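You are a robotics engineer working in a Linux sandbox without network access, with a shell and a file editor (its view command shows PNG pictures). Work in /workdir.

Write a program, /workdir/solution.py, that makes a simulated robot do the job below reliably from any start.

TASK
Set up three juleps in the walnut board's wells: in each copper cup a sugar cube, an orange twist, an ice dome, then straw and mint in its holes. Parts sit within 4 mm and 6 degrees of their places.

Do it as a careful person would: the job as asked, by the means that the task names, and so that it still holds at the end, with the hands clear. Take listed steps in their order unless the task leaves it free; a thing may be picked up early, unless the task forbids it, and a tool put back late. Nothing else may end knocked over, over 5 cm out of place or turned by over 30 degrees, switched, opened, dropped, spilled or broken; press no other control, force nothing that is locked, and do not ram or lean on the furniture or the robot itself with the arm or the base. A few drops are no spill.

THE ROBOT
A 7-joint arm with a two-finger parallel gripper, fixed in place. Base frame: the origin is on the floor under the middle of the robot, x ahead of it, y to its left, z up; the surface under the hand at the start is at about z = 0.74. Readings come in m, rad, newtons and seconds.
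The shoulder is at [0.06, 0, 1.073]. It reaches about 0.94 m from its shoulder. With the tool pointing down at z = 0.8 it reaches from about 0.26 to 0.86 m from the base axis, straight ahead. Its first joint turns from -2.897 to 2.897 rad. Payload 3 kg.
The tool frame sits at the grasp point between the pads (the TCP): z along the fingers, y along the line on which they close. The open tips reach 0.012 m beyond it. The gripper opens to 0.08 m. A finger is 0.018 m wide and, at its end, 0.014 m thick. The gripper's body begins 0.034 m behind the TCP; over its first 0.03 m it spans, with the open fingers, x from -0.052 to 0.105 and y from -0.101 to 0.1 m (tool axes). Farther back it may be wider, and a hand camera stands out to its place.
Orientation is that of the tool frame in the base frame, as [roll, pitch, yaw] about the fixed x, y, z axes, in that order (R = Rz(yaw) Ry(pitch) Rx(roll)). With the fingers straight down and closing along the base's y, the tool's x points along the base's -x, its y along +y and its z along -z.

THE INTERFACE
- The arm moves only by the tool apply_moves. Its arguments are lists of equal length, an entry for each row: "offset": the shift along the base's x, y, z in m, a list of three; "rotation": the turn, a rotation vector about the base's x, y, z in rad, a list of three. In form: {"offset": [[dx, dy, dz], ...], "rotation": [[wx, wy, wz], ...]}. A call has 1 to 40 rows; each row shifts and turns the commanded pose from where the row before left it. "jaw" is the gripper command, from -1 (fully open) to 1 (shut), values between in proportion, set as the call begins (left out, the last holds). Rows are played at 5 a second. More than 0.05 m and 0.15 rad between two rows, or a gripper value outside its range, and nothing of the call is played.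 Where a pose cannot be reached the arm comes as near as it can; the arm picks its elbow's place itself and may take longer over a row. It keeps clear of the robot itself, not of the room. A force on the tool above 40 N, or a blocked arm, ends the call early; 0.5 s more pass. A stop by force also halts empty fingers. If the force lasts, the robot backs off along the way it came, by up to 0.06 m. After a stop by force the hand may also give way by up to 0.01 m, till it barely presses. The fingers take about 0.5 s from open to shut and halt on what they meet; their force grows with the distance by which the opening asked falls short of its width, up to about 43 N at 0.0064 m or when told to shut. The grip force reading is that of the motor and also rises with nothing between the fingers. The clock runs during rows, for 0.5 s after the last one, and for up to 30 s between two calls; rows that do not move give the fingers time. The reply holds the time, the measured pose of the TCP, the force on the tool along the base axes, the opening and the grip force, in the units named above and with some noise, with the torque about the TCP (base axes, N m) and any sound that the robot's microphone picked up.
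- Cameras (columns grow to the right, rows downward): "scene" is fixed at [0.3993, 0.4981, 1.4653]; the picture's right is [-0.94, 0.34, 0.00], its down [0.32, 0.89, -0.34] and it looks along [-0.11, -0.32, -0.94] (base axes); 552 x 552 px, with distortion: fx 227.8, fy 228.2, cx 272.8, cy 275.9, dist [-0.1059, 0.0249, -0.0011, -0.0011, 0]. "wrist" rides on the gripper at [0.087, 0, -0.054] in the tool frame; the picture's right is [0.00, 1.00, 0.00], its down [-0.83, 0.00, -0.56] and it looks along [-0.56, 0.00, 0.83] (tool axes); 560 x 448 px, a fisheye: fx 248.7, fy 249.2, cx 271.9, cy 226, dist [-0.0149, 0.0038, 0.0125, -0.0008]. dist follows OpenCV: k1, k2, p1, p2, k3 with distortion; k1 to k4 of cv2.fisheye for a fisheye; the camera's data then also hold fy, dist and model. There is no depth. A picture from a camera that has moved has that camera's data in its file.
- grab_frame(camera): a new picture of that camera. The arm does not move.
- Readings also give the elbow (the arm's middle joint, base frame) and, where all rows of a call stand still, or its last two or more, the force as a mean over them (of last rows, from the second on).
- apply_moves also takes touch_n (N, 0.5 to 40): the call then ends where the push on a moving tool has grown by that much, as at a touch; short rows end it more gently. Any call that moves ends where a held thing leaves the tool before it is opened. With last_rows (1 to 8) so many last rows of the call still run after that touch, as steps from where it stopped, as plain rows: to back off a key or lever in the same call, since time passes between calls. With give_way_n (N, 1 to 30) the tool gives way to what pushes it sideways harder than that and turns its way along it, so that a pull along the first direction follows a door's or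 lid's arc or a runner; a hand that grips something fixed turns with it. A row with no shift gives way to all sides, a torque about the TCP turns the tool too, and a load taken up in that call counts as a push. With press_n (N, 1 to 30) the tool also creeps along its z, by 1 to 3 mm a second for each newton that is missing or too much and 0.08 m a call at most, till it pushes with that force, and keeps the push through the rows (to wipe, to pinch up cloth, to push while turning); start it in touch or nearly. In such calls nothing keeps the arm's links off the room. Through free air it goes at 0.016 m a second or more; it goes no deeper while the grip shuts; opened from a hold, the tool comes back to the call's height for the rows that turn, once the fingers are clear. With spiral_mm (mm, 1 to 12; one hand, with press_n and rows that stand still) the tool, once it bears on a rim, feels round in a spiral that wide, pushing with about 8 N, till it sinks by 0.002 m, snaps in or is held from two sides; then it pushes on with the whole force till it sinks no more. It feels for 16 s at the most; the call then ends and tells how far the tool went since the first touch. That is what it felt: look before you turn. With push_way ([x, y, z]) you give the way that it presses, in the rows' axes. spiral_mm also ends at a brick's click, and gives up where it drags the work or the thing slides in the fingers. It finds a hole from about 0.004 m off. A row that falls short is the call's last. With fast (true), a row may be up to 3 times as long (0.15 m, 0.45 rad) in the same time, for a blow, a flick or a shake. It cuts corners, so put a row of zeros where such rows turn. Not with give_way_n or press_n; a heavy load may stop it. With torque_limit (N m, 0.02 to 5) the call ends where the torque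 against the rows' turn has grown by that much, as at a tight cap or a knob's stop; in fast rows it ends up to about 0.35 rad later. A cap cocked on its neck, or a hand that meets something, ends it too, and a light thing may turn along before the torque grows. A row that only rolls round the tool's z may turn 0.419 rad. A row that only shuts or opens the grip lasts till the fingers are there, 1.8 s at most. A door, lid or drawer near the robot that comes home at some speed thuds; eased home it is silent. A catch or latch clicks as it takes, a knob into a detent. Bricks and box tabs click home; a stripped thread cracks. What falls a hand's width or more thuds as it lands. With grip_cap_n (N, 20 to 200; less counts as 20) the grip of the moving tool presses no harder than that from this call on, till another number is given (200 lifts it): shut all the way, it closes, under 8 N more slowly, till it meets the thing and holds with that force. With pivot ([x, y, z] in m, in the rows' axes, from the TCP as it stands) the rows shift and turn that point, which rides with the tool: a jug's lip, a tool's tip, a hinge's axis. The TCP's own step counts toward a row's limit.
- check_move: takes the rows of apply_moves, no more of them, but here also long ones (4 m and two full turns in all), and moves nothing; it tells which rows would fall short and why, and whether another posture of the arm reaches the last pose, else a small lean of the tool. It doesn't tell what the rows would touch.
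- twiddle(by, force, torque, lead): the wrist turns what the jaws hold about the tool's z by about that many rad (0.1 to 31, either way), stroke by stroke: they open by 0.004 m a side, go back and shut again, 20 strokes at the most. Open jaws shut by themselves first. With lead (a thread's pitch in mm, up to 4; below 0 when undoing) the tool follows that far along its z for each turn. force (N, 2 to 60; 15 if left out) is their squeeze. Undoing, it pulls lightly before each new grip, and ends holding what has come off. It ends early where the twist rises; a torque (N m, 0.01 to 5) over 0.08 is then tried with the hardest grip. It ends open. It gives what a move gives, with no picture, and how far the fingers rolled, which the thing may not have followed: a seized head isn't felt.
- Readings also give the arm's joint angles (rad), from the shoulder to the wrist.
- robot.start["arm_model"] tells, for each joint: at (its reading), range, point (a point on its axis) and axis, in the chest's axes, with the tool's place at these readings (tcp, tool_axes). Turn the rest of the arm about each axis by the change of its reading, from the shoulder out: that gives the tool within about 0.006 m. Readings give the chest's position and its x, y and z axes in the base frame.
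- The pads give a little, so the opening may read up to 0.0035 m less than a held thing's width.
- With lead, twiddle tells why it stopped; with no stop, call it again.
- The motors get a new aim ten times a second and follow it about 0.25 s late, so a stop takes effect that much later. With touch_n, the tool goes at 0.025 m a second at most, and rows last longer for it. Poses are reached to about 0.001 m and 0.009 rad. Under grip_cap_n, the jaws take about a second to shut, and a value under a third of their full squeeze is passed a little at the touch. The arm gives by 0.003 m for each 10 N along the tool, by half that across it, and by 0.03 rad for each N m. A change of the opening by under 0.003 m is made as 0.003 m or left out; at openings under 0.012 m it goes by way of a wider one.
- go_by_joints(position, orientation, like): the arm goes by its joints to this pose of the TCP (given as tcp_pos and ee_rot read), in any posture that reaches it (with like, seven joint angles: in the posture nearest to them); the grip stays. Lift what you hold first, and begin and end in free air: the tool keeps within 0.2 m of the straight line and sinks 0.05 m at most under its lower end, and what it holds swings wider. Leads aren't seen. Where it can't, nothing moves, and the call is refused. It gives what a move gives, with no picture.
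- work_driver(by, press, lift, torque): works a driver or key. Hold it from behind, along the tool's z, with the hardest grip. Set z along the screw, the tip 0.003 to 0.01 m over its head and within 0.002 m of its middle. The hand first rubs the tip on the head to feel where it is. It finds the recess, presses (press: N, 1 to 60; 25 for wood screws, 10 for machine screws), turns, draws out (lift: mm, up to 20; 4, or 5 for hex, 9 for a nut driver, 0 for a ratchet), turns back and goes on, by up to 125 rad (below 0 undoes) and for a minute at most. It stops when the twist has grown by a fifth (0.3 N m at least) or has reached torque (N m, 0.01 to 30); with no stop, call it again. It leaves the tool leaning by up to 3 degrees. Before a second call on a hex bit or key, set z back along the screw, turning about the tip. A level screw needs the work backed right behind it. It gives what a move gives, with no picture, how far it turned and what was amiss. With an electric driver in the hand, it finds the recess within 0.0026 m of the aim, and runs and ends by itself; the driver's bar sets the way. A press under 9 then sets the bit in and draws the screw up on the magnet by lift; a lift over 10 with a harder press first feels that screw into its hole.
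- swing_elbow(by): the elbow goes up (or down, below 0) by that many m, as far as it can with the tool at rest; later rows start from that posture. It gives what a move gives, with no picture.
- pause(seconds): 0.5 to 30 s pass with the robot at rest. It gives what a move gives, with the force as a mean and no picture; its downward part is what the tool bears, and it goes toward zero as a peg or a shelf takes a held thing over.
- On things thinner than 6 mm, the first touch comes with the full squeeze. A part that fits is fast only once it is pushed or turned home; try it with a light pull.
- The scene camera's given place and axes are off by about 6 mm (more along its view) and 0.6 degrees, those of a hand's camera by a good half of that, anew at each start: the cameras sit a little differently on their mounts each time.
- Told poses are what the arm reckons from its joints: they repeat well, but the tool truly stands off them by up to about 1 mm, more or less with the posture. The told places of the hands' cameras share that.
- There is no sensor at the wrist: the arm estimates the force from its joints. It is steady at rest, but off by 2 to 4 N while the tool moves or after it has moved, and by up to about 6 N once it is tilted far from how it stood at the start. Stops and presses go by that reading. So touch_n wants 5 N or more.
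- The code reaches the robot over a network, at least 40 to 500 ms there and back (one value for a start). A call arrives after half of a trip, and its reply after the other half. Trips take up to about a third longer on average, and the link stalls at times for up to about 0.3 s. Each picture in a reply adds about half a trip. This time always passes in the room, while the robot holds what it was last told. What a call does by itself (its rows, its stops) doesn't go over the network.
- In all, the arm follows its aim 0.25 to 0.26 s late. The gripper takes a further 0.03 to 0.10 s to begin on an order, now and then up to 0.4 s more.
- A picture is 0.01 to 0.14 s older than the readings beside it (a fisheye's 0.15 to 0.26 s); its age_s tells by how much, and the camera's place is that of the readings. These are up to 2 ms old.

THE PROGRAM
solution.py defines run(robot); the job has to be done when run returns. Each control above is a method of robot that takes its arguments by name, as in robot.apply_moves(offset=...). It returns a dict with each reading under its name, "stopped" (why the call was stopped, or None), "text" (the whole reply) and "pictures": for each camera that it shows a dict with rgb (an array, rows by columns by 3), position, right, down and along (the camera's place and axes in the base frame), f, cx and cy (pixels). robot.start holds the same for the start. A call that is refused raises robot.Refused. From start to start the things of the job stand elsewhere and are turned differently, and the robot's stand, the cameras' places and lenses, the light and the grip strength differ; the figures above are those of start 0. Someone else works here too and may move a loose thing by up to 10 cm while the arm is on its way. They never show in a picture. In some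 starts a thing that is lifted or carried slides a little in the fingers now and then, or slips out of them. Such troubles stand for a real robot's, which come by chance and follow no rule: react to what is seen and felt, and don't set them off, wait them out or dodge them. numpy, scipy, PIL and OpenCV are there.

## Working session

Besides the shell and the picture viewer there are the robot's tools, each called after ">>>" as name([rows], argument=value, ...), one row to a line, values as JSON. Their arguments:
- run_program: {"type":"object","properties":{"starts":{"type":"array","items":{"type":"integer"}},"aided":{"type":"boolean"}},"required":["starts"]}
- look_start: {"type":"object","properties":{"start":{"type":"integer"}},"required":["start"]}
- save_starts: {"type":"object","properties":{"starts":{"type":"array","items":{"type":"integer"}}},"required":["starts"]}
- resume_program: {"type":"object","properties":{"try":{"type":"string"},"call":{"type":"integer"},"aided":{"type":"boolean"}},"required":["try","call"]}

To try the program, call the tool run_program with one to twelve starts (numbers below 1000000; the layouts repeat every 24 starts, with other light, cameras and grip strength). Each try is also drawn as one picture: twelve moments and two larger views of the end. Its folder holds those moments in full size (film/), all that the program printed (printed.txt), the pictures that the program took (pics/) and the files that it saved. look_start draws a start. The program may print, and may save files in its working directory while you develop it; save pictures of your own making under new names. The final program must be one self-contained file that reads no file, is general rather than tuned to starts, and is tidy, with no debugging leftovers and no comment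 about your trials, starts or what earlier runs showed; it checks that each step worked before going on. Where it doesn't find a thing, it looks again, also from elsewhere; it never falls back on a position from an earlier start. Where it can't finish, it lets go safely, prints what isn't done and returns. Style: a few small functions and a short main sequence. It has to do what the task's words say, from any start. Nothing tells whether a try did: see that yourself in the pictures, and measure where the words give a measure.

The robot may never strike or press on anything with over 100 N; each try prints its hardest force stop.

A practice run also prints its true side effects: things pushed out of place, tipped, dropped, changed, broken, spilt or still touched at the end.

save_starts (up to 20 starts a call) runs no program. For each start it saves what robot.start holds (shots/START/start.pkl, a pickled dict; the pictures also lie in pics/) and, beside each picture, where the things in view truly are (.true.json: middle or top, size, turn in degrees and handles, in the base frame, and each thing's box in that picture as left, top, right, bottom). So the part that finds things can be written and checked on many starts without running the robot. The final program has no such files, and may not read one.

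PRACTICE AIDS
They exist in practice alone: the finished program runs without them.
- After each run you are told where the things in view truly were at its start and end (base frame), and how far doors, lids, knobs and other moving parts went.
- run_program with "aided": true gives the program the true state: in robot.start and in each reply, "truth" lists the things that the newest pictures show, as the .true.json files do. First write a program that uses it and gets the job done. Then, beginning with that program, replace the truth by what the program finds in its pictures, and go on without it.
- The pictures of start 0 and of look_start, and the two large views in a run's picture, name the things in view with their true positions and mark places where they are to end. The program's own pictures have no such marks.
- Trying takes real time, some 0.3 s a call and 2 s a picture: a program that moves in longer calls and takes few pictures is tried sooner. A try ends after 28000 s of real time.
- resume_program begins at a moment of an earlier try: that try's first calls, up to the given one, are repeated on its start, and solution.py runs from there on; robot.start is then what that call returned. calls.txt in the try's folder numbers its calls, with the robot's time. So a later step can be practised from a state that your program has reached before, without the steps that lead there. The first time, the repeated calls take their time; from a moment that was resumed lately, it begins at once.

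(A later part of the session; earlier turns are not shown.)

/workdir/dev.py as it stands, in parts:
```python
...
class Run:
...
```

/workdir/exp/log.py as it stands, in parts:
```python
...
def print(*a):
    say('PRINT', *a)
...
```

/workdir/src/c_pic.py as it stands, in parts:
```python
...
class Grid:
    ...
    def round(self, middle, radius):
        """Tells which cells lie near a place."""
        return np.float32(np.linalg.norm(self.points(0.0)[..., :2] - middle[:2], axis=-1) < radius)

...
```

```bash
cd /workdir && cat src/g_room.py; cat sm.sh lg.sh lr.sh calls.py ed.py t99.py
```

```text
# ------------------------------------------------------------------ what stands on the counter

class Pair:
    """The heights that two pictures, taken side by side from one level, show by stereo."""
    CELL, LEVEL, RANGE = 0.0013, COUNTER - 0.012, 128

    def __init__(self, a, b):
        self.lens, base = a.place, apart(a.place, b.place)
        along = heading(bearing(b.place - a.place))
        self.axes = self.CELL * np.array([np.cross(UP, along), along])
        self.corner = at_height(a.place, self.LEVEL) - np.array([277, 231 + self.RANGE]) @ self.axes
        rows, columns = np.indices((554, 540 + self.RANGE), np.int16)
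        plane = np.dstack([rows, columns]) @ np.float32(self.axes) + np.float32(self.corner)
        spots = [picture.pixels(plane) for picture in (a, b)]
        lift = np.uint8(np.clip(110 * np.sqrt(np.arange(256) / 50), 0, 255))
        left, right = (lift[picture.at(picture.rgb, at)] for picture, at in zip((a, b), spots))
        matcher = cv2.StereoSGBM_create(0, self.RANGE, 5, P1=300, P2=2400, disp12MaxDiff=1, uniquenessRatio=10,
                                        speckleWindowSize=60, speckleRange=2, mode=cv2.STEREO_SGBM_MODE_SGBM_3WAY)
        shift = np.float32(matcher.compute(left, right)) / 16
        free = [cv2.erode(p.at(p.free, at), np.ones((7, 7))) > 0 for p, at in zip((a, b), spots)]
        known = (shift > 0) & free[0] & free[1][rows, np.clip(columns - np.int16(shift), 0, columns)]
        points = plane + (np.float32(self.lens) - plane) * (shift / (float(base / self.CELL) + shift))[..., None]
        self.rise = np.float16(np.where(known, points[..., 2] - COUNTER, np.nan))
        raised = points[..., 2] > COUNTER + 0.012
        self.points = thinned(np.vstack([points[::2, ::2][(known & raised)[::2, ::2]],
                                         points[::12, ::12][(known & ~raised)[::12, ::12]]]), 0.003)

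    def gap(self, points):
        """How far below the points the surface is seen, along the lines of sight; nan where unknown."""
        spot = self.lens + (points - self.lens) * ((self.LEVEL - self.lens[2]) / (points[:, 2:] - self.lens[2]))
        cells = np.round(self.axes @ (spot - self.corner).T / self.CELL ** 2)
        return points[:, 2] - COUNTER - ndimage.map_coordinates(np.float32(self.rise), cells, order=0, cval=np.nan)


def surfaces(pictures):
    """Points on the counter and on what stands there, where the stereo pairs of a row of pictures agree."""
    pairs = [Pair(a, b) for a, b in zip(pictures, pictures[1:])
             if 0.03 < apart(a.place, b.place) < 0.12 and abs(a.place[2] - b.place[2]) < 0.004]
    kept = []
    for points in np.array_split(thinned(np.vstack([pair.points for pair in pairs]), 0.003), 8):
        gaps = np.array([pair.gap(points) for pair in pairs])
        agree, through = (np.abs(gaps) < 0.005).sum(0), (gaps > 0.012).sum(0)
        kept.append(points[(agree >= 3) & (agree > 0.8 * through)])
    return np.vstack(kept)


def plain_marble(pictures, middle):
    """A map of where the counter shows bright and without colour."""
    return blend(pictures, (ramp(p.light, -0.75, -0.45) * ramp(np.hypot(p.red, p.blue), 0.2, 0.12) for p in pictures),
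                 Grid(middle, Relief.REACH, 0.004).points(COUNTER))


def hand_skin(width):
    """Points on the fingers, the gripper's body, the camera and the wrist, in the tool frame."""
    boxes = [([-0.021, -0.102, -0.044], [0.021, 0.102, -0.034], 0.005),
             ([-0.032, -0.104, -0.1], [0.032, 0.104, -0.042], 0.006),
             ([-0.052, -0.021, -0.085], [0.11, 0.021, -0.041], 0.006)]
    for side in (-1, 1):
        for back, front, thick in ((0.002, FINGERTIP, 0.015), (-0.01, 0.002, 0.02), (-0.034, -0.01, 0.026)):
            boxes.append(([-PAD[0], side * width / 2, back], [PAD[0], side * (width / 2 + thick), front], 0.004))
    wrist = [radius * circle(40) - back * UP for back, radius in zip(np.arange(0.1, 0.3, 0.01), [0.047] * 5 + [0.062] * 15)]
    return np.vstack([box_skin(*box) for box in boxes] + wrist)


def tray_rim(parts, margin, height):
    """Points on the rim of the low tray in which these parts lie."""
    if len(parts) < 2:
        return np.zeros((0, 3))
    middle, size, angle = cv2.minAreaRect(np.float32([part.foot[:2] for part in parts]))
    half = np.r_[np.divide(size, 2) + margin, 0.0]
    points = box_skin(-half, half, 0.0015)
    points = points[(np.abs(points) > half - 0.005)[:, :2].any(1)]
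    return Pose(at_height(middle, COUNTER + height), turn(np.radians(angle) * UP))(points)


class Relief:
    """The height of everything on the counter, to keep the hand and its load clear of it."""
    REACH = 0.8
    MARGINS = (0.0, 0.003, 0.006, 0.010, 0.016)
    FINES = (12.0, 3.0, 1.2, 0.5, 0.2)

    def __init__(self, points, plain, parts, middle, far):
        self.grid = Grid(middle, self.REACH, 0.002)
        self.counter = cv2.morphologyEx(self.drawn(points), cv2.MORPH_CLOSE, self.disc(0.02)) > 0
        self.counter &= cv2.resize(plain, self.counter.shape) > 0.5
        own = cv2.dilate(self.drawn(np.vstack([part.pose(skin(part.kind)) for part in parts])), self.disc(0.011))
        small, domes = ([part for part in parts if part.kind in kinds] for kinds in ((CUBE, TWIST), (DOME,)))
        self.dish_rim = self.drawn(tray_rim(small, 0.028, 0.009))
        self.rims = np.maximum(self.dish_rim, self.drawn(tray_rim(domes, 0.039, 0.012)))
        dish = cv2.dilate(self.drawn(np.reshape([part.pose(0.025 * UP) for part in small], (-1, 3))), self.disc(0.05))
        self.taken = (dish > 0) | (own > COUNTER + 0.06)
        points = points[points[:, 2] > np.maximum(np.maximum(own + 0.015, dish), COUNTER + 0.018)[self.cells(points)]]
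        area = self.patch_area(points)
        cards = points[((points - middle) @ far > 0.15) & (points[:, 2] > COUNTER + 0.045) & (area > 0.002)][::3]
        self.fixed = cv2.dilate(self.drawn(points[area > 0.00012]), np.ones((2, 2)))
        self.fixed = np.clip(cv2.medianBlur(self.fixed, 5), self.fixed - 0.005, self.fixed)
        for rise in np.arange(0, 0.22, 0.005):  # the tops of the leaning cards lie too near the camera for stereo
            higher = cards + rise * (UP + np.tan(np.radians(30)) * far)
            self.fixed = np.maximum(self.fixed, cv2.dilate(self.drawn(higher[higher[:, 2] < 1.01]), np.ones((2, 2))))
        block = [part.pose(0.036 * UP) for part in parts if part.kind in (STRAW, MINT) and part.way[2] > 0.99]
        self.fixed = np.maximum(self.fixed, cv2.dilate(self.drawn(np.reshape(block, (-1, 3))), self.disc(0.012)))
        self.stand(parts)

    def patch_area(self, points):
        """The area of the connected patch that each point belongs to. Tiny patches are noise."""
        patches = cv2.morphologyEx(np.uint8(self.drawn(points) > 0), cv2.MORPH_CLOSE, np.ones((3, 3)))
        labels = cv2.connectedComponents(patches)[1]
        return np.bincount(labels.ravel())[labels[self.cells(points)]] * self.grid.cell ** 2

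    def disc(self, radius):
        size = 2 * int(np.ceil(radius / self.grid.cell)) + 1
        return cv2.getStructuringElement(cv2.MORPH_ELLIPSE, (size, size))

    def cells(self, points):
        cells = np.clip(np.round(self.grid.cells(points)).astype(int), 0, self.grid.size - 1)
        return cells[..., 1], cells[..., 0]

    def drawn(self, points):
        image = np.zeros((self.grid.size, self.grid.size), np.float32)
        np.maximum.at(image, self.cells(points), points[:, 2].astype(np.float32))
        return image

    def stand(self, parts):
        """Takes these parts as standing among the fixed things."""
        heights = np.maximum(self.fixed, self.drawn(np.vstack([part.pose(skin(part.kind)) for part in parts])))
        self.ceilings = [cv2.dilate(heights, self.disc(margin)) + margin for margin in self.MARGINS]
        return self

    def fine(self, points):
        """A cost that grows as the points come near to anything, or to what stands above them."""
        if points[:, 2].min() < COUNTER + 0.001:
            return np.inf
        cells = self.cells(points)
        depths = [(ceiling[cells] - points[:, 2]).max() for ceiling in self.ceilings]
        return (sum(fine * (0.3 + 0.7 * ramp(depth, 0, 0.015)) for fine, depth in zip(self.FINES, depths) if depth > 0)
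                + 2 * ramp((self.rims[cells] - points[:, 2]).max(), 0.002, 0.006))

    def open_spots(self):
        """Places on the bare counter, those with the most room round them first."""
        def room(blocked):
            return cv2.distanceTransform(np.uint8(~blocked), cv2.DIST_L2, 5) * self.grid.cell

        level = np.minimum(room(~self.counter), room(self.taken | (self.ceilings[0] > 0)))
        return self.grid.peaks(np.minimum(level, 0.09) + 0.2 * np.minimum(room(self.ceilings[0] > COUNTER + 0.04), 0.2)
                               + 0.01 * level, 0.06, 0.02, COUNTER, most=60)

    def headroom(self, points):
        """How far the points have to be raised to pass over everything."""
        return (np.maximum(self.ceilings[-1][self.cells(points)], COUNTER + 0.03) - points[:, 2]).max()
#!/bin/bash
# usage: sm.sh run  -> per start: troubles and last inspection per part
for d in runs/$1_start*; do n=$(basename $d); echo "== $n $(grep END $d/log.txt | awk '{print $1,"calls",$5,"s"}')"
python3 - $d/log.txt <<'P'
import sys,re,collections
step=None; out=collections.OrderedDict()
for l in open(sys.argv[1]):
    w=l.split()
    if len(w)<3: continue
    if w[2]=='FIT': step=w[-2][:5]+w[-1]; out.setdefault(step,[])
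    elif w[2]=='PRINT':
        t=' '.join(w[3:]); t=re.sub(r'\b(a|an|the|copper|sugar|orange|ice|stalk) ','',t)[:26]; out.setdefault(step,[]).append('%s:%s'%(w[0],t))
    elif w[2]=='inspect':
        m=re.search(r'true-est \[(.*?)\] yaw (\S+) tilt (\d+)',l)
        if m:
            v=[float(x) for x in m.group(1).split()]; e=sum(x*x for x in v)**.5; y=0 if step[:3] in('cup','str','sta') or 'straw' in l else abs(float(m.group(2)))
            out[step].append('(%.1f %d %s%s)'%(e,y,m.group(3),' X' if e>4 or y>6 or int(m.group(3))>6 else ''))
        else: out[step].append('(?)')
    elif 'Traceback' in l: out.setdefault(step,[]).append('CRASH')
    elif w[2]=='laid': out[step].append('laid')
    elif w[2]=='CAUGHT': out[step].append('c')
for k,v in out.items():
    if len(v)!=1 or 'X' in v[0] or v[0][0]!='(':
        r=[]
        for x in v:
            key=x.split(':')[-1]
            if r and r[-1][1]==key: r[-1][2]+=1
            else: r.append([x,key,1])
        print('  ',k,' '.join(x+('*%d'%n if n>1 else '') for x,_,n in r)[:330])
P
done
#!/bin/bash
# usage: lg.sh run_dir [from-pattern] [to-pattern]
sed -e 's/stopped in row \([0-9]*\): the force on the tool changed.*as the tool got/touch r\1/; s/; the commanded pose is now the measured one//; s/TRUE vs seat: true-est/T/; s/true-est/t-e/; s/  */ /g; s/\[ /[/g' runs/$1/log.txt | awk '{$2="";print}' | awk '{k=$0; sub(/^[0-9]+ +/,"",k); if(k!=p)print; p=k}' | cut -c1-170
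#!/bin/bash
# usage: lr.sh run from to  (call numbers)
./lg.sh $1 | awk -v a=$2 -v b=$3 '$1>=a && $1<=b' | grep -v -E "CALL swing|settle|  level " | sed -e 's/ level \[.*//; s/thread_in/thr/; s/measure_load/ml/'
from dev import *
r=Run(sys.argv[1]); C=r.L['calls']
for i in range(int(sys.argv[2]),int(sys.argv[3])):
    c=C[i]
    if c['name']=='grab_frame': print(i,'frame'); continue
    print(i,c['name'][:5],c['tag'][-22:],(np.array(c['tcp_pos'])*1e3).round(1),np.round(c['ee_rot'],2),'F',np.round(c['contact_force'],0),'w %.1f f %.0f'%(c['grip_width']*1e3,c['finger_force']),(c['stopped'] or '')[:40],'q3 %.2f'%c['joint angles'][3])
def sub(f,a,b,n=1):
    f='/workdir/src/'+f if '/' not in f else f
    s=open(f).read(); assert a in s,(f,a); open(f,'w').write(s.replace(a,b,n))
def cut(f,a,b,new=''):
    f='/workdir/src/'+f if '/' not in f else f
    s=open(f).read(); i=s.index(a); j=s.index(b,i+1) if b else len(s); open(f,'w').write(s[:i]+new+s[j:])
from dev import *
def sim(corners,z,a,s,e,c,mu,rad):
    n=int(abs(e-s)/0.0002)+1; ed=np.roll(corners,-1)-corners
    for t in s+(e-s)*np.arange(n+1)/n:
        p=(t-z)*np.exp(-1j*a)
        u=np.clip(((p-corners)/ed).real,0,1); q=corners+u*ed; k=np.abs(p-q).argmin(); d=abs(p-q[k])
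        if d<rad:
            nrm=(q[k]-p)/d; v=(e-s)/abs(e-s)*np.exp(-1j*a); arm=q[k]
            rate=(arm.conjugate()*v).imag/(c*c+abs(arm)**2); f=v-1j*rate*arm
            f=nrm*np.exp(1j*np.clip(np.angle(f/nrm),-np.arctan(mu),np.arctan(mu))); w=(arm.conjugate()*f).imag/c/c
            k2=(rad-d)/max(((f+1j*w*arm)/nrm).real,0.2); z+=k2*f*np.exp(1j*a); a+=k2*w
        cs=z+np.exp(1j*a)*corners; m=np.abs(cs).argmax()
        if abs(cs[m])>CUP_INSIDE: z-=(abs(cs[m])-CUP_INSIDE)*cs[m]/abs(cs[m])
    return z,a
def pokes(name):
    r=Run(name); E=[e for e in r.L['events'] if e[0] in('see','poke')]; out=[]
    for a,b,c in zip(E,E[1:],E[2:]):
        if (a[0],b[0],c[0])==('see','poke','see') and a[2]==1:
            fl=Pose(*a[3]); F=lambda p:complex(*fl.inverse()(p)[:2]); P=lambda e:{n:(F(p[0]),bearing((fl.R.T@p[1])[:,0])) for n,p,q in e[4]}
            f=r.F[a[1]-1]; held=Pose(*f['held'])
            ok=abs(b[4][0][2]-b[2][2])<0.003
            out.append(dict(before=P(a),after=P(c),s=F(b[4][0] if ok else b[4][1]),e=F(b[4][1]),ok=ok,ps=F(b[2]),pe=F(b[3]),held=held,roll=[t['tilt'] for t in a[5]+c[5] if 'twist' in t['name']],fl=fl,call=f['call'],r=r))
    return out
if __name__=='__main__':
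  ims=[]
  for s in sys.argv[1:]:
    P=pokes(s); print(s,P[0]['held'].p*1e3,P[0]['held'].R[:,2])
    for p in P:
        im=np.full((200,200,3),255,np.uint8); X=lambda z:(int(100+z.real*4000),int(100-z.imag*4000)); cv2.circle(im,(100,100),94,(0,0,0),1)
        for key,col in(('before',(0,0,255)),('after',(255,0,0))):
            for n,(z,a) in p[key].items(): cv2.polylines(im,[np.array([X(c) for c in z+np.exp(1j*a)*FOOTPRINTS[n][0]])],True,col,1)
        cv2.circle(im,X(p['s']),9,(0,160,0) if p['ok'] else (255,0,255),1)
        if p['ok']: cv2.circle(im,X(p['e']),9,(0,160,0),2)
        cv2.putText(im,'%s %d %s'%(s[-3:],p['call'],p['roll']),(0,10),0,0.4,(0,0,0)); ims.append(im)
  save('a.png',tile(ims,9))
```

```bash
cd /workdir && cat dev.py | head -60; for s in 104 137; do ./lg.sh 049_start$s | grep -E "PRINT|SHORT|CALL go" | head -12; done; python3 - <<'P'
from dev import *
for s in (104,137):
    r=Run('049_start%d'%s); C=r.L['calls']
    bad=[i for i,c in enumerate(C) if c['joint angles'] and abs(c['joint angles'][4])>2.3]
    print(s,bad[:3],len(C))
    for i in range(bad[0]-8,bad[0]+14):
        c=C[i]
        if c['name']!='grab_frame': print(i,c['name'][:5],c['tag'][-22:],(np.array(c['tcp_pos'])*1e3).round(0),np.round(c['ee_rot'],2),np.round(c['joint angles'],2))
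P
```

```text
import glob,pickle,time,sys
exec(''.join(open(f).read() for f in sorted(glob.glob('/workdir/src/*.py'))))
COUNTER=0.74
def loadset(s,mount=None):
    d=pickle.load(open(f'/workdir/data/s{s}.pkl','rb'))
    if mount is None:
        try: mount=pickle.load(open('/workdir/data/mounts.pkl','rb'))[s]
        except Exception: mount=np.zeros(6)
    white=white_of([v['pic'] for v in d['views']])
    P=[Picture(v['pic'],Pose(v['p'],v['R']),v['width'],mount,white) for v in d['views']]
    return P,d
def truth(d,name): return [t for t in d['truth'] if name in t['name']]
def save(f,im): cv2.imwrite('/workdir/v/'+f,np.clip(im,0,255).astype(np.uint8)[...,::-1] if im.ndim==3 else np.clip(im,0,255).astype(np.uint8))
def tile(ims,cols):
    ims=list(ims)
    while len(ims)%cols: ims.append(np.zeros_like(ims[0]))
    return np.vstack([np.hstack(ims[i:i+cols]) for i in range(0,len(ims),cols)])
np.set_printoptions(linewidth=170,suppress=True,precision=2)
class Run:
    def __init__(s,name):
        s.dir=glob.glob(f'/workdir/runs/{name}*')[0] if '_' not in name else '/workdir/runs/'+name
        s.L=pickle.load(open(s.dir+'/log.pkl','rb')); s.F=s.L['frames']
        names=sorted(glob.glob(s.dir+'/pics/*_wrist.png'),key=lambda n:int(n.split('/')[-1].split('_')[0]))[1:]
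        for f,n in zip(s.F,names): f['file']=n
    def rgb(s,f): return cv2.imread(f['file'])[...,::-1]
    def pic(s,f): return Picture({**f['cam'],'rgb':s.rgb(f)},Pose(f['p'],f['R']),f['width'],s.L['mount'],s.L['white'])
    def sel(s,tag=None,kind=None,well=None): return [f for f in s.F if (tag is None or f['tag']==tag) and (kind is None or f['step'] and kind in f['step'][0]) and (well is None or f['step'] and f['step'][1]==well)]
def label(im,t):
    im=np.ascontiguousarray(im).astype(np.uint8); cv2.putText(im,str(t),(3,13),0,0.45,(255,255,0),1); return im
NM={'cup':CUP,'cube':CUBE,'twist':TWIST,'dome':DOME,'straw':STRAW,'mint':MINT,'board':BOARD}
def true_part(t):
    k=next((k for n,k in NM.items() if n in t['name'] and 'block' not in t['name']),None)
    if k is None: return None
    return Part(k,np.array(t['centre'])-UP*(k.outline[-1][0]/2 if k.outline else 0.011),np.radians(t['yaw']))
def relief_of(r):
    rel=Relief.__new__(Relief); rel.grid=Grid(r.L['middle'],0.8,0.002); rel.fixed=r.L['fixed']; return rel
import os
def scene(s):
    f=f'/workdir/data/scene{s}.pkl'
    if os.path.exists(f): d=pickle.load(open(f,'rb'))
    else:
        r=Run(sorted(os.path.basename(os.path.dirname(x)) for x in glob.glob(f'/workdir/runs/*_start{s}/log.pkl'))[-1])
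        P=[r.pic(f) for f in r.F if not f['step']][-31:]; o,n=r.L['middle'],r.L['far']; mid=o-0.1*heading(n)-0.03*heading(n+np.pi/2)
        parts=[(k.name,f.pose.p,f.pose.R) for k in KINDS for f in find(k,P,mid,0.45)[:3]]
        d=dict(o=o,n=n,parts=parts,points=surfaces(P),plain=plain_marble(P,o),start=r.L['start']); pickle.dump(d,open(f,'wb'))
    parts=[]
    for name,p,R in d['parts']:
        q=Part([k for k in KINDS if k.name==name][0],p); q.pose=Pose(p,R); parts.append(q)
    return d,parts
ALL=[72,73,74,3,100,101,102,103,104,105,106,107,108,109,110,111,16,17,18,19,20,21,22,23]
def sweep_of(s):
    d,parts=scene(s); r=Run(os.path.basename(d['run'])); r.L['mount']=d['mount']
    return [r.pic(f) for f in r.F if f['tag']=='survey'][-31:]
def ortho(P,mid,far,reach,cell,z=COUNTER+0.01):
    n=int(reach/cell); v,u=np.mgrid[-n:n,-n:n]*cell
    pts=np.float32(at_height(mid,z)+u[...,None]*heading(far-np.pi/2)-v[...,None]*heading(far))
    tot=w=0
    for p in P:
        px,wt=p.view_of(pts); wt=(wt/20)**6
        tot=tot+p.at(np.float32(p.rgb),px)*wt[...,None]; w=w+wt
209  CALL go_by_joints time_s: 334.9 tcp_pos: [0.5304, 0.0062, 1.0897] ee_rot: [3.134, 1.087, -2.292] contact_force: [-1.0,
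264  CALL go_by_joints time_s: 443.7 tcp_pos: [0.5261, 0.059, 1.0898] ee_rot: [-2.59, -0.086, -2.335] contact_force: [-0.6,
267  PRINT the arm met something on its way
323  SHORT nudge/measure_load time_s: 539.7 tcp_pos: [0.4161, -0.1118, 0.9405] ee_rot: [-3.131, -0.349, -1.255] contact_force: [-0.6, 0.5, 1.9] moment: [0.11, 0.08, -0.17
324  SHORT nudge/measure_load time_s: 540.6 tcp_pos: [0.417, -0.1112, 0.9415] ee_rot: [-3.129, -0.349, -1.255] contact_force: [-0.8, 0.1, 1.7] moment: [0.18, 0.04, -0.12]
325  SHORT nudge/measure_load time_s: 541.6 tcp_pos: [0.417, -0.1112, 0.9424] ee_rot: [-3.129, -0.349, -1.255] contact_force: [-0.4, 0.0, 1.2] moment: [0.23, 0.08, -0.07]
325  PRINT the arm couldn't get to a place
334  SHORT nudge/fetch/look_closely time_s: 557.1 tcp_pos: [0.4477, -0.1398, 0.8841] ee_rot: [-3.126, -0.159, -1.253] contact_force: [0.6, 0.1, 2.5] moment: [0.2, 0.14, -
335  SHORT nudge/fetch/look_closely time_s: 558.0 tcp_pos: [0.4475, -0.1398, 0.8887] ee_rot: [-3.115, -0.168, -1.255] contact_force: [0.6, 0.3, 1.4] moment: [0.11, 0.08, 
336  SHORT nudge/fetch/look_closely time_s: 559.0 tcp_pos: [0.4568, -0.137, 0.8894] ee_rot: [-3.101, -0.168, -1.257] contact_force: [-0.7, -0.1, 2.3] moment: [0.14, 0.12,
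336  PRINT the arm couldn't get to a place
340  SHORT nudge/fetch/look_closely time_s: 564.1 tcp_pos: [0.4394, -0.1414, 0.884] ee_rot: [-3.135, -0.159, -1.253] contact_force: [-1.4, 0.9, 1.7] moment: [-0.04, -0.03
166  SHORT nudge time_s: 279.4 tcp_pos: [0.5759, 0.1292, 0.9738] ee_rot: [3.012, 0.517, -2.922] contact_force: [0.0, -1.4, 1.7] moment: [0.03, 0.18, 0.05] grip_width: 0.0
167  SHORT nudge time_s: 280.5 tcp_pos: [0.5707, 0.1281, 0.9825] ee_rot: [3.007, 0.526, -2.923] contact_force: [0.0, -0.4, 2.4] moment: [-0.09, 0.05, 0.12] grip_width: 0.
168  SHORT nudge time_s: 282.2 tcp_pos: [0.571, 0.1284, 0.982] ee_rot: [3.007, 0.526, -2.925] contact_force: [-0.1, 0.5, 2.2] moment: [-0.16, 0.06, 0.19] grip_width: 0.02
168  PRINT the arm couldn't get to a place
169  SHORT recover/put_back/set_down time_s: 286.9 tcp_pos: [0.4425, 0.1535, 0.9814] ee_rot: [-2.648, -0.489, -1.454] contact_force: [2.7, 0.5, 2.3] moment: [0.21, 0.24, 
170  SHORT recover/put_back/set_down time_s: 287.9 tcp_pos: [0.445, 0.154, 0.9887] ee_rot: [-2.642, -0.475, -1.449] contact_force: [0.7, -0.2, 1.5] moment: [0.11, 0.16, 0
177  SHORT nudge/fetch/look_closely time_s: 301.6 tcp_pos: [0.382, 0.1842, 0.8387] ee_rot: [-3.133, -0.836, -0.808] contact_force: [0.4, -0.3, 0.8] moment: [0.14, 0.06, 0
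178  SHORT nudge/fetch/look_closely time_s: 302.6 tcp_pos: [0.3853, 0.185, 0.8472] ee_rot: [-3.123, -0.839, -0.817] contact_force: [0.7, 1.1, 1.0] moment: [0.06, 0.13, 0.
181  SHORT nudge/fetch/look_closely time_s: 306.9 tcp_pos: [0.4214, 0.1295, 0.8851] ee_rot: [-3.119, -0.15, -0.806] contact_force: [-0.3, -0.4, 0.6] moment: [0.15, -0.12,
182  SHORT nudge/fetch/look_closely time_s: 307.9 tcp_pos: [0.421, 0.13, 0.886] ee_rot: [-3.119, -0.15, -0.806] contact_force: [0.3, -0.3, -0.5] moment: [0.15, -0.08, 0.1
183  SHORT nudge/fetch/look_closely time_s: 308.9 tcp_pos: [0.4295, 0.1384, 0.8875] ee_rot: [-3.103, -0.162, -0.808] contact_force: [-1.4, -0.1, 1.6] moment: [0.02, -0.28
183  PRINT the arm couldn't get to a place
104 [322, 323, 324] 354
314 apply nudge/fetch/take [ 418. -111.  760.] [-3.14 -0.35 -1.25] [ 0.46  0.53 -0.8   2.55 -1.79 -0.08 -0.32]
315 apply nudge/fetch/take/grip [ 418. -112.  760.] [ 3.14 -0.35 -1.25] [ 0.46  0.53 -0.8   2.55 -1.79 -0.08 -0.32]
316 apply nudge/fetch/take/grip [ 418. -112.  760.] [ 3.14 -0.35 -1.25] [ 0.46  0.53 -0.8   2.55 -1.79 -0.08 -0.32]
317 apply /fetch/take/grip/frame [ 418. -112.  760.] [ 3.14 -0.35 -1.25] [ 0.46  0.53 -0.8   2.55 -1.79 -0.08 -0.32]
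319 apply nudge/fetch/take [ 417. -112.  810.] [-3.14 -0.34 -1.25] [ 0.91  0.74 -1.26  2.53 -1.88 -0.43 -0.13]
320 apply nudge/fetch/frame [ 417. -112.  810.] [-3.14 -0.34 -1.25] [ 0.91  0.74 -1.26  2.53 -1.88 -0.43 -0.13]
322 apply nudge/measure_load [ 416. -112.  940.] [-3.13 -0.35 -1.25] [ 1.22  0.44 -1.52  2.36 -2.85 -0.57  0.78]
323 apply nudge/measure_load [ 417. -111.  942.] [-3.13 -0.35 -1.25] [ 1.22  0.44 -1.52  2.35 -2.85 -0.58  0.78]
324 apply nudge/measure_load [ 417. -111.  942.] [-3.13 -0.35 -1.25] [ 1.23  0.44 -1.52  2.35 -2.85 -0.58  0.78]
325 apply over/put_back/set_down [ 418. -112.  799.] [-3.13 -0.35 -1.25] [ 0.7   0.58 -0.98  2.42 -2.42 -0.26  0.4 ]
326 apply over/put_back/set_down [ 417. -112.  760.] [-3.13 -0.35 -1.25] [ 0.51  0.6  -0.78  2.4  -2.37 -0.15  0.35]
327 apply over/put_back/set_down [ 417. -112.  760.] [-3.13 -0.35 -1.25] [ 0.51  0.6  -0.78  2.4  -2.37 -0.15  0.35]
328 apply over/put_back/set_down [ 417. -111.  760.] [-3.13 -0.35 -1.25] [ 0.51  0.6  -0.78  2.4  -2.37 -0.15  0.35]
329 apply over/put_back/set_down [414. -99. 797.] [-3.13 -0.35 -1.25] [ 0.75  0.58 -1.    2.44 -2.38 -0.25  0.39]
330 apply dge/fetch/look_closely [414. -99. 797.] [-3.13 -0.35 -1.25] [ 0.75  0.58 -1.    2.44 -2.38 -0.25  0.39]
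331 apply dge/fetch/look_closely [ 371. -165.  882.] [-3.13 -0.16 -1.25] [ 0.66  0.38 -1.25  2.43 -2.58 -0.52  0.22]
333 apply dge/fetch/look_closely [ 448. -140.  884.] [-3.13 -0.16 -1.25] [ 0.36  0.4  -0.76  2.17 -2.86 -0.58  0.68]
334 apply dge/fetch/look_closely [ 448. -140.  889.] [-3.12 -0.17 -1.25] [ 0.38  0.38 -0.77  2.18 -2.87 -0.57  0.7 ]
335 apply dge/fetch/look_closely [ 457. -137.  889.] [-3.1  -0.17 -1.26] [ 0.38  0.39 -0.76  2.16 -2.85 -0.57  0.69]
137 [168, 169, 170] 225
160 apply nudge/fetch/take [402. 164. 807.] [-3.14 -0.83 -0.81] [ 0.82  0.24 -0.12  2.65 -1.39  0.81 -0.34]
161 apply nudge/fetch/frame [402. 164. 807.] [-3.14 -0.83 -0.81] [ 0.82  0.24 -0.12  2.65 -1.39  0.81 -0.34]
163 apply nudge/measure_load [560. 120. 956.] [ 3.14  0.62 -2.89] [ 0.65  0.03 -0.56  2.65 -0.68 -0.19  0.54]
165 apply nudge [576. 129. 974.] [ 3.01  0.52 -2.92] [ 0.95  0.34 -1.    2.12 -2.07 -0.57  2.07]
166 apply nudge [571. 128. 982.] [ 3.01  0.53 -2.92] [ 1.    0.32 -1.06  2.14 -2.07 -0.57  2.07]
167 apply nudge [571. 128. 982.] [ 3.01  0.53 -2.92] [ 1.    0.32 -1.05  2.14 -2.07 -0.57  2.07]
168 apply over/put_back/set_down [442. 154. 981.] [-2.65 -0.49 -1.45] [ 2.03  0.76 -1.6   2.27 -2.86 -0.57  1.67]
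169 apply over/put_back/set_down [445. 154. 989.] [-2.64 -0.48 -1.45] [ 2.04  0.74 -1.62  2.27 -2.87 -0.57  1.66]
170 apply over/put_back/set_down [402. 165. 797.] [-3.14 -0.84 -0.82] [ 1.93  1.27 -1.16  2.22 -2.55 -0.53  1.33]
171 apply over/put_back/set_down [402. 165. 757.] [-3.14 -0.84 -0.82] [ 1.9   1.34 -1.09  2.17 -2.49 -0.5   1.34]
172 apply over/put_back/set_down [402. 164. 757.] [-3.14 -0.84 -0.82] [ 1.9   1.34 -1.09  2.17 -2.49 -0.5   1.34]
173 apply over/put_back/set_down [402. 164. 757.] [-3.14 -0.84 -0.82] [ 1.9   1.34 -1.09  2.17 -2.49 -0.5   1.34]
174 apply over/put_back/set_down [382. 187. 784.] [-3.14 -0.84 -0.82] [ 1.98  1.29 -1.12  2.18 -2.58 -0.57  1.43]
175 apply dge/fetch/look_closely [382. 187. 784.] [-3.14 -0.84 -0.82] [ 1.98  1.29 -1.12  2.18 -2.57 -0.57  1.43]
176 apply dge/fetch/look_closely [382. 184. 839.] [-3.13 -0.84 -0.81] [ 1.99  1.11 -1.15  2.23 -2.84 -0.57  1.57]
177 apply dge/fetch/look_closely [385. 185. 847.] [-3.12 -0.84 -0.82] [ 2.    1.1  -1.17  2.23 -2.85 -0.57  1.57]
178 apply dge/fetch/look_closely [385.  95. 883.] [ 3.14 -0.15 -0.8 ] [ 1.46  0.4  -1.24  2.43 -2.67 -0.55  0.66]
180 apply dge/fetch/look_closely [421. 130. 885.] [-3.12 -0.15 -0.81] [ 1.18  0.37 -0.88  2.26 -2.85 -0.57  0.92]
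181 apply dge/fetch/look_closely [421. 130. 886.] [-3.12 -0.15 -0.81] [ 1.19  0.37 -0.88  2.26 -2.85 -0.58  0.92]
```

```bash
cd /workdir && cat t60.py | head -50; cat t87.py; grep -n "TWIST" src/e_find.py src/f_stick.py src/c_pic.py
```

```text
from dev import *
class Fake: pass
def setup(s):
    d,parts=scene(s); o,n=d['o'],d['n']; h=Fake(); h.joints=Kinematics(d['start']); h.load=None
    c=Counter(h,o,n); c.board=parts[0].face(n-np.pi/2); c.loose=[p.face(n-np.pi/2) if p.kind in(CUBE,TWIST,DOME) else p for p in parts[1:] if p.kind is not BOARD]
    h.relief=Relief(d['points'],d['plain'],c.things(),o,heading(n)); c.planner=Planner(h.joints,h.relief)
    return c
def put(c,p,kind,w): p.pose=c.seat(kind,w); c.loose.remove(p); c.placed[w][kind]=p; c.refresh()
if __name__=='__main__':
  for s in ALL[int(sys.argv[1])::2]:
    c=setup(s); t=time.time(); txt=''
    for kind in KINDS[1:]:
        txt+=' '+kind.name.split()[-1][:2].upper()
        for w in (2,1,0):
            seat=c.seat(kind,w); L=[p for p in c.loose if p.kind is kind]
            if not L: txt+=' -'; continue
            cost,g,spin,p=min([(*c.plan(p,seat,c.host(kind,w)),p) for p in L],key=lambda x:x[0])
            if kind is MINT and cost>3.5:
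                cc,p=min([(c.choose(crown_grasps(p),p)[0],p) for p in L],key=lambda x:x[0]); txt+=' [%.1f/%.1f]'%(cost,cc)
            else: txt+=' %.1f'%cost
            put(c,p,kind,w)
    print('%2d'%(s%24),txt,flush=True)
from t60 import *
def peering(h,cup,yaw):
    shape,options=h.shape(),[]
    stem=h.held(np.outer(np.linspace(0,STICK,20),UP))-LENS
    for aside,tilt,roll in product((0,0.8,-0.8,1.6,-1.6),(0.1,-0.1),(0,0.3,-0.3,0.55,-0.55)):
        R=turn(roll*heading(yaw+aside))@facing(yaw+aside,tilt)
        pose=Pose(cup.pose(0.155*UP)-R@LENS,R)
        pose=pose.shifted(UP*max(h.headroom(pose,shape),0))
        if unit(stem@R.T)[:,2].min()>-np.cos(0.22): options.append((pose(LENS)[2]+0.01*(abs(aside)+abs(roll)),pose,(aside,tilt,roll)))
    return next(((p,o) for _,p,o in sorted(options,key=lambda x:x[0]) if h.joints.solve(p) is not None),None)
def poker_plan(counter,stalk,seat):
    planner,best=counter.planner.among(counter.things(stalk)),(np.inf,None,None)
    for tilt in (0.0,0.75,0.62,0.9,1.1):
        grasps=[grasp_on(MINT,tilt,yaw) for yaw in ALL_ROUND]
        pick=planner.costs([stalk.pose@g for g in grasps],hand_skin(MINT.opening))+tilt
        if pick.min()<best[0]:
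            roaming=np.vstack([hand_skin(MINT.width)+way@grasps[0].R for way in 0.016*circle(4)])
            work=planner.costs([seat@g for g in grasps],roaming,0.11)
            best=min(best,(pick.min()+work.min(),grasps[pick.argmin()],seat@grasps[work.argmin()]),key=lambda o:o[0])
    return best
for s in ALL[int(sys.argv[1])::2]:
    c=setup(s); txt=''
    for kind in KINDS[1:3]:
        for w in (2,1,0):
            L=[p for p in c.loose if p.kind is kind]
            if L: put(c,L[0],kind,w)
    for w in (2,1,0):
        cup=c.placed[w][CUP]; seat=Pose(cup.pose(0.0068*UP),c.board.pose.R)
        cost,g,at,p=min([(*poker_plan(c,p,seat),p) for p in c.loose if p.kind is MINT],key=lambda x:x[0])
        txt+=' | %.1f'%cost
        if g:
            h=Hand.__new__(Hand); h.joints,h.relief,h.load,h.held,h.width=c.hand.joints,c.hand.relief,p,g.inverse(),0.028
            r=peering(h,cup,h.joints.split(at)[1])
            txt+=' g%.2f '%np.arccos(-g.R[2,2])+(r and '%d %s'%((r[0](LENS)-cup.foot)[2]*1e3,r[1]) or 'none')
    print('%2d'%(s%24),txt,flush=True)
src/e_find.py:211:    return Part(TWIST, top - TWIST_TOP * UP, yaw, quality=score - 1)
src/e_find.py:216:    orange = blend(pictures, map(peel, pictures), grid.points(floor + TWIST_TOP))
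src/e_find.py:218:    return sure([fit_twist(pictures, top) for top in grid.peaks(score, 0.5, 0.008, floor + TWIST_TOP)], 0.45)
src/f_stick.py:192:                   TWIST: lambda: (fit_twist([picture], part.pose(TWIST_TOP * UP)), 0.35)}[kind]()
src/f_stick.py:196:FINDERS = {BOARD.name: find_boards, CUP.name: find_cups, CUBE.name: find_cubes, TWIST.name: find_twists,
```

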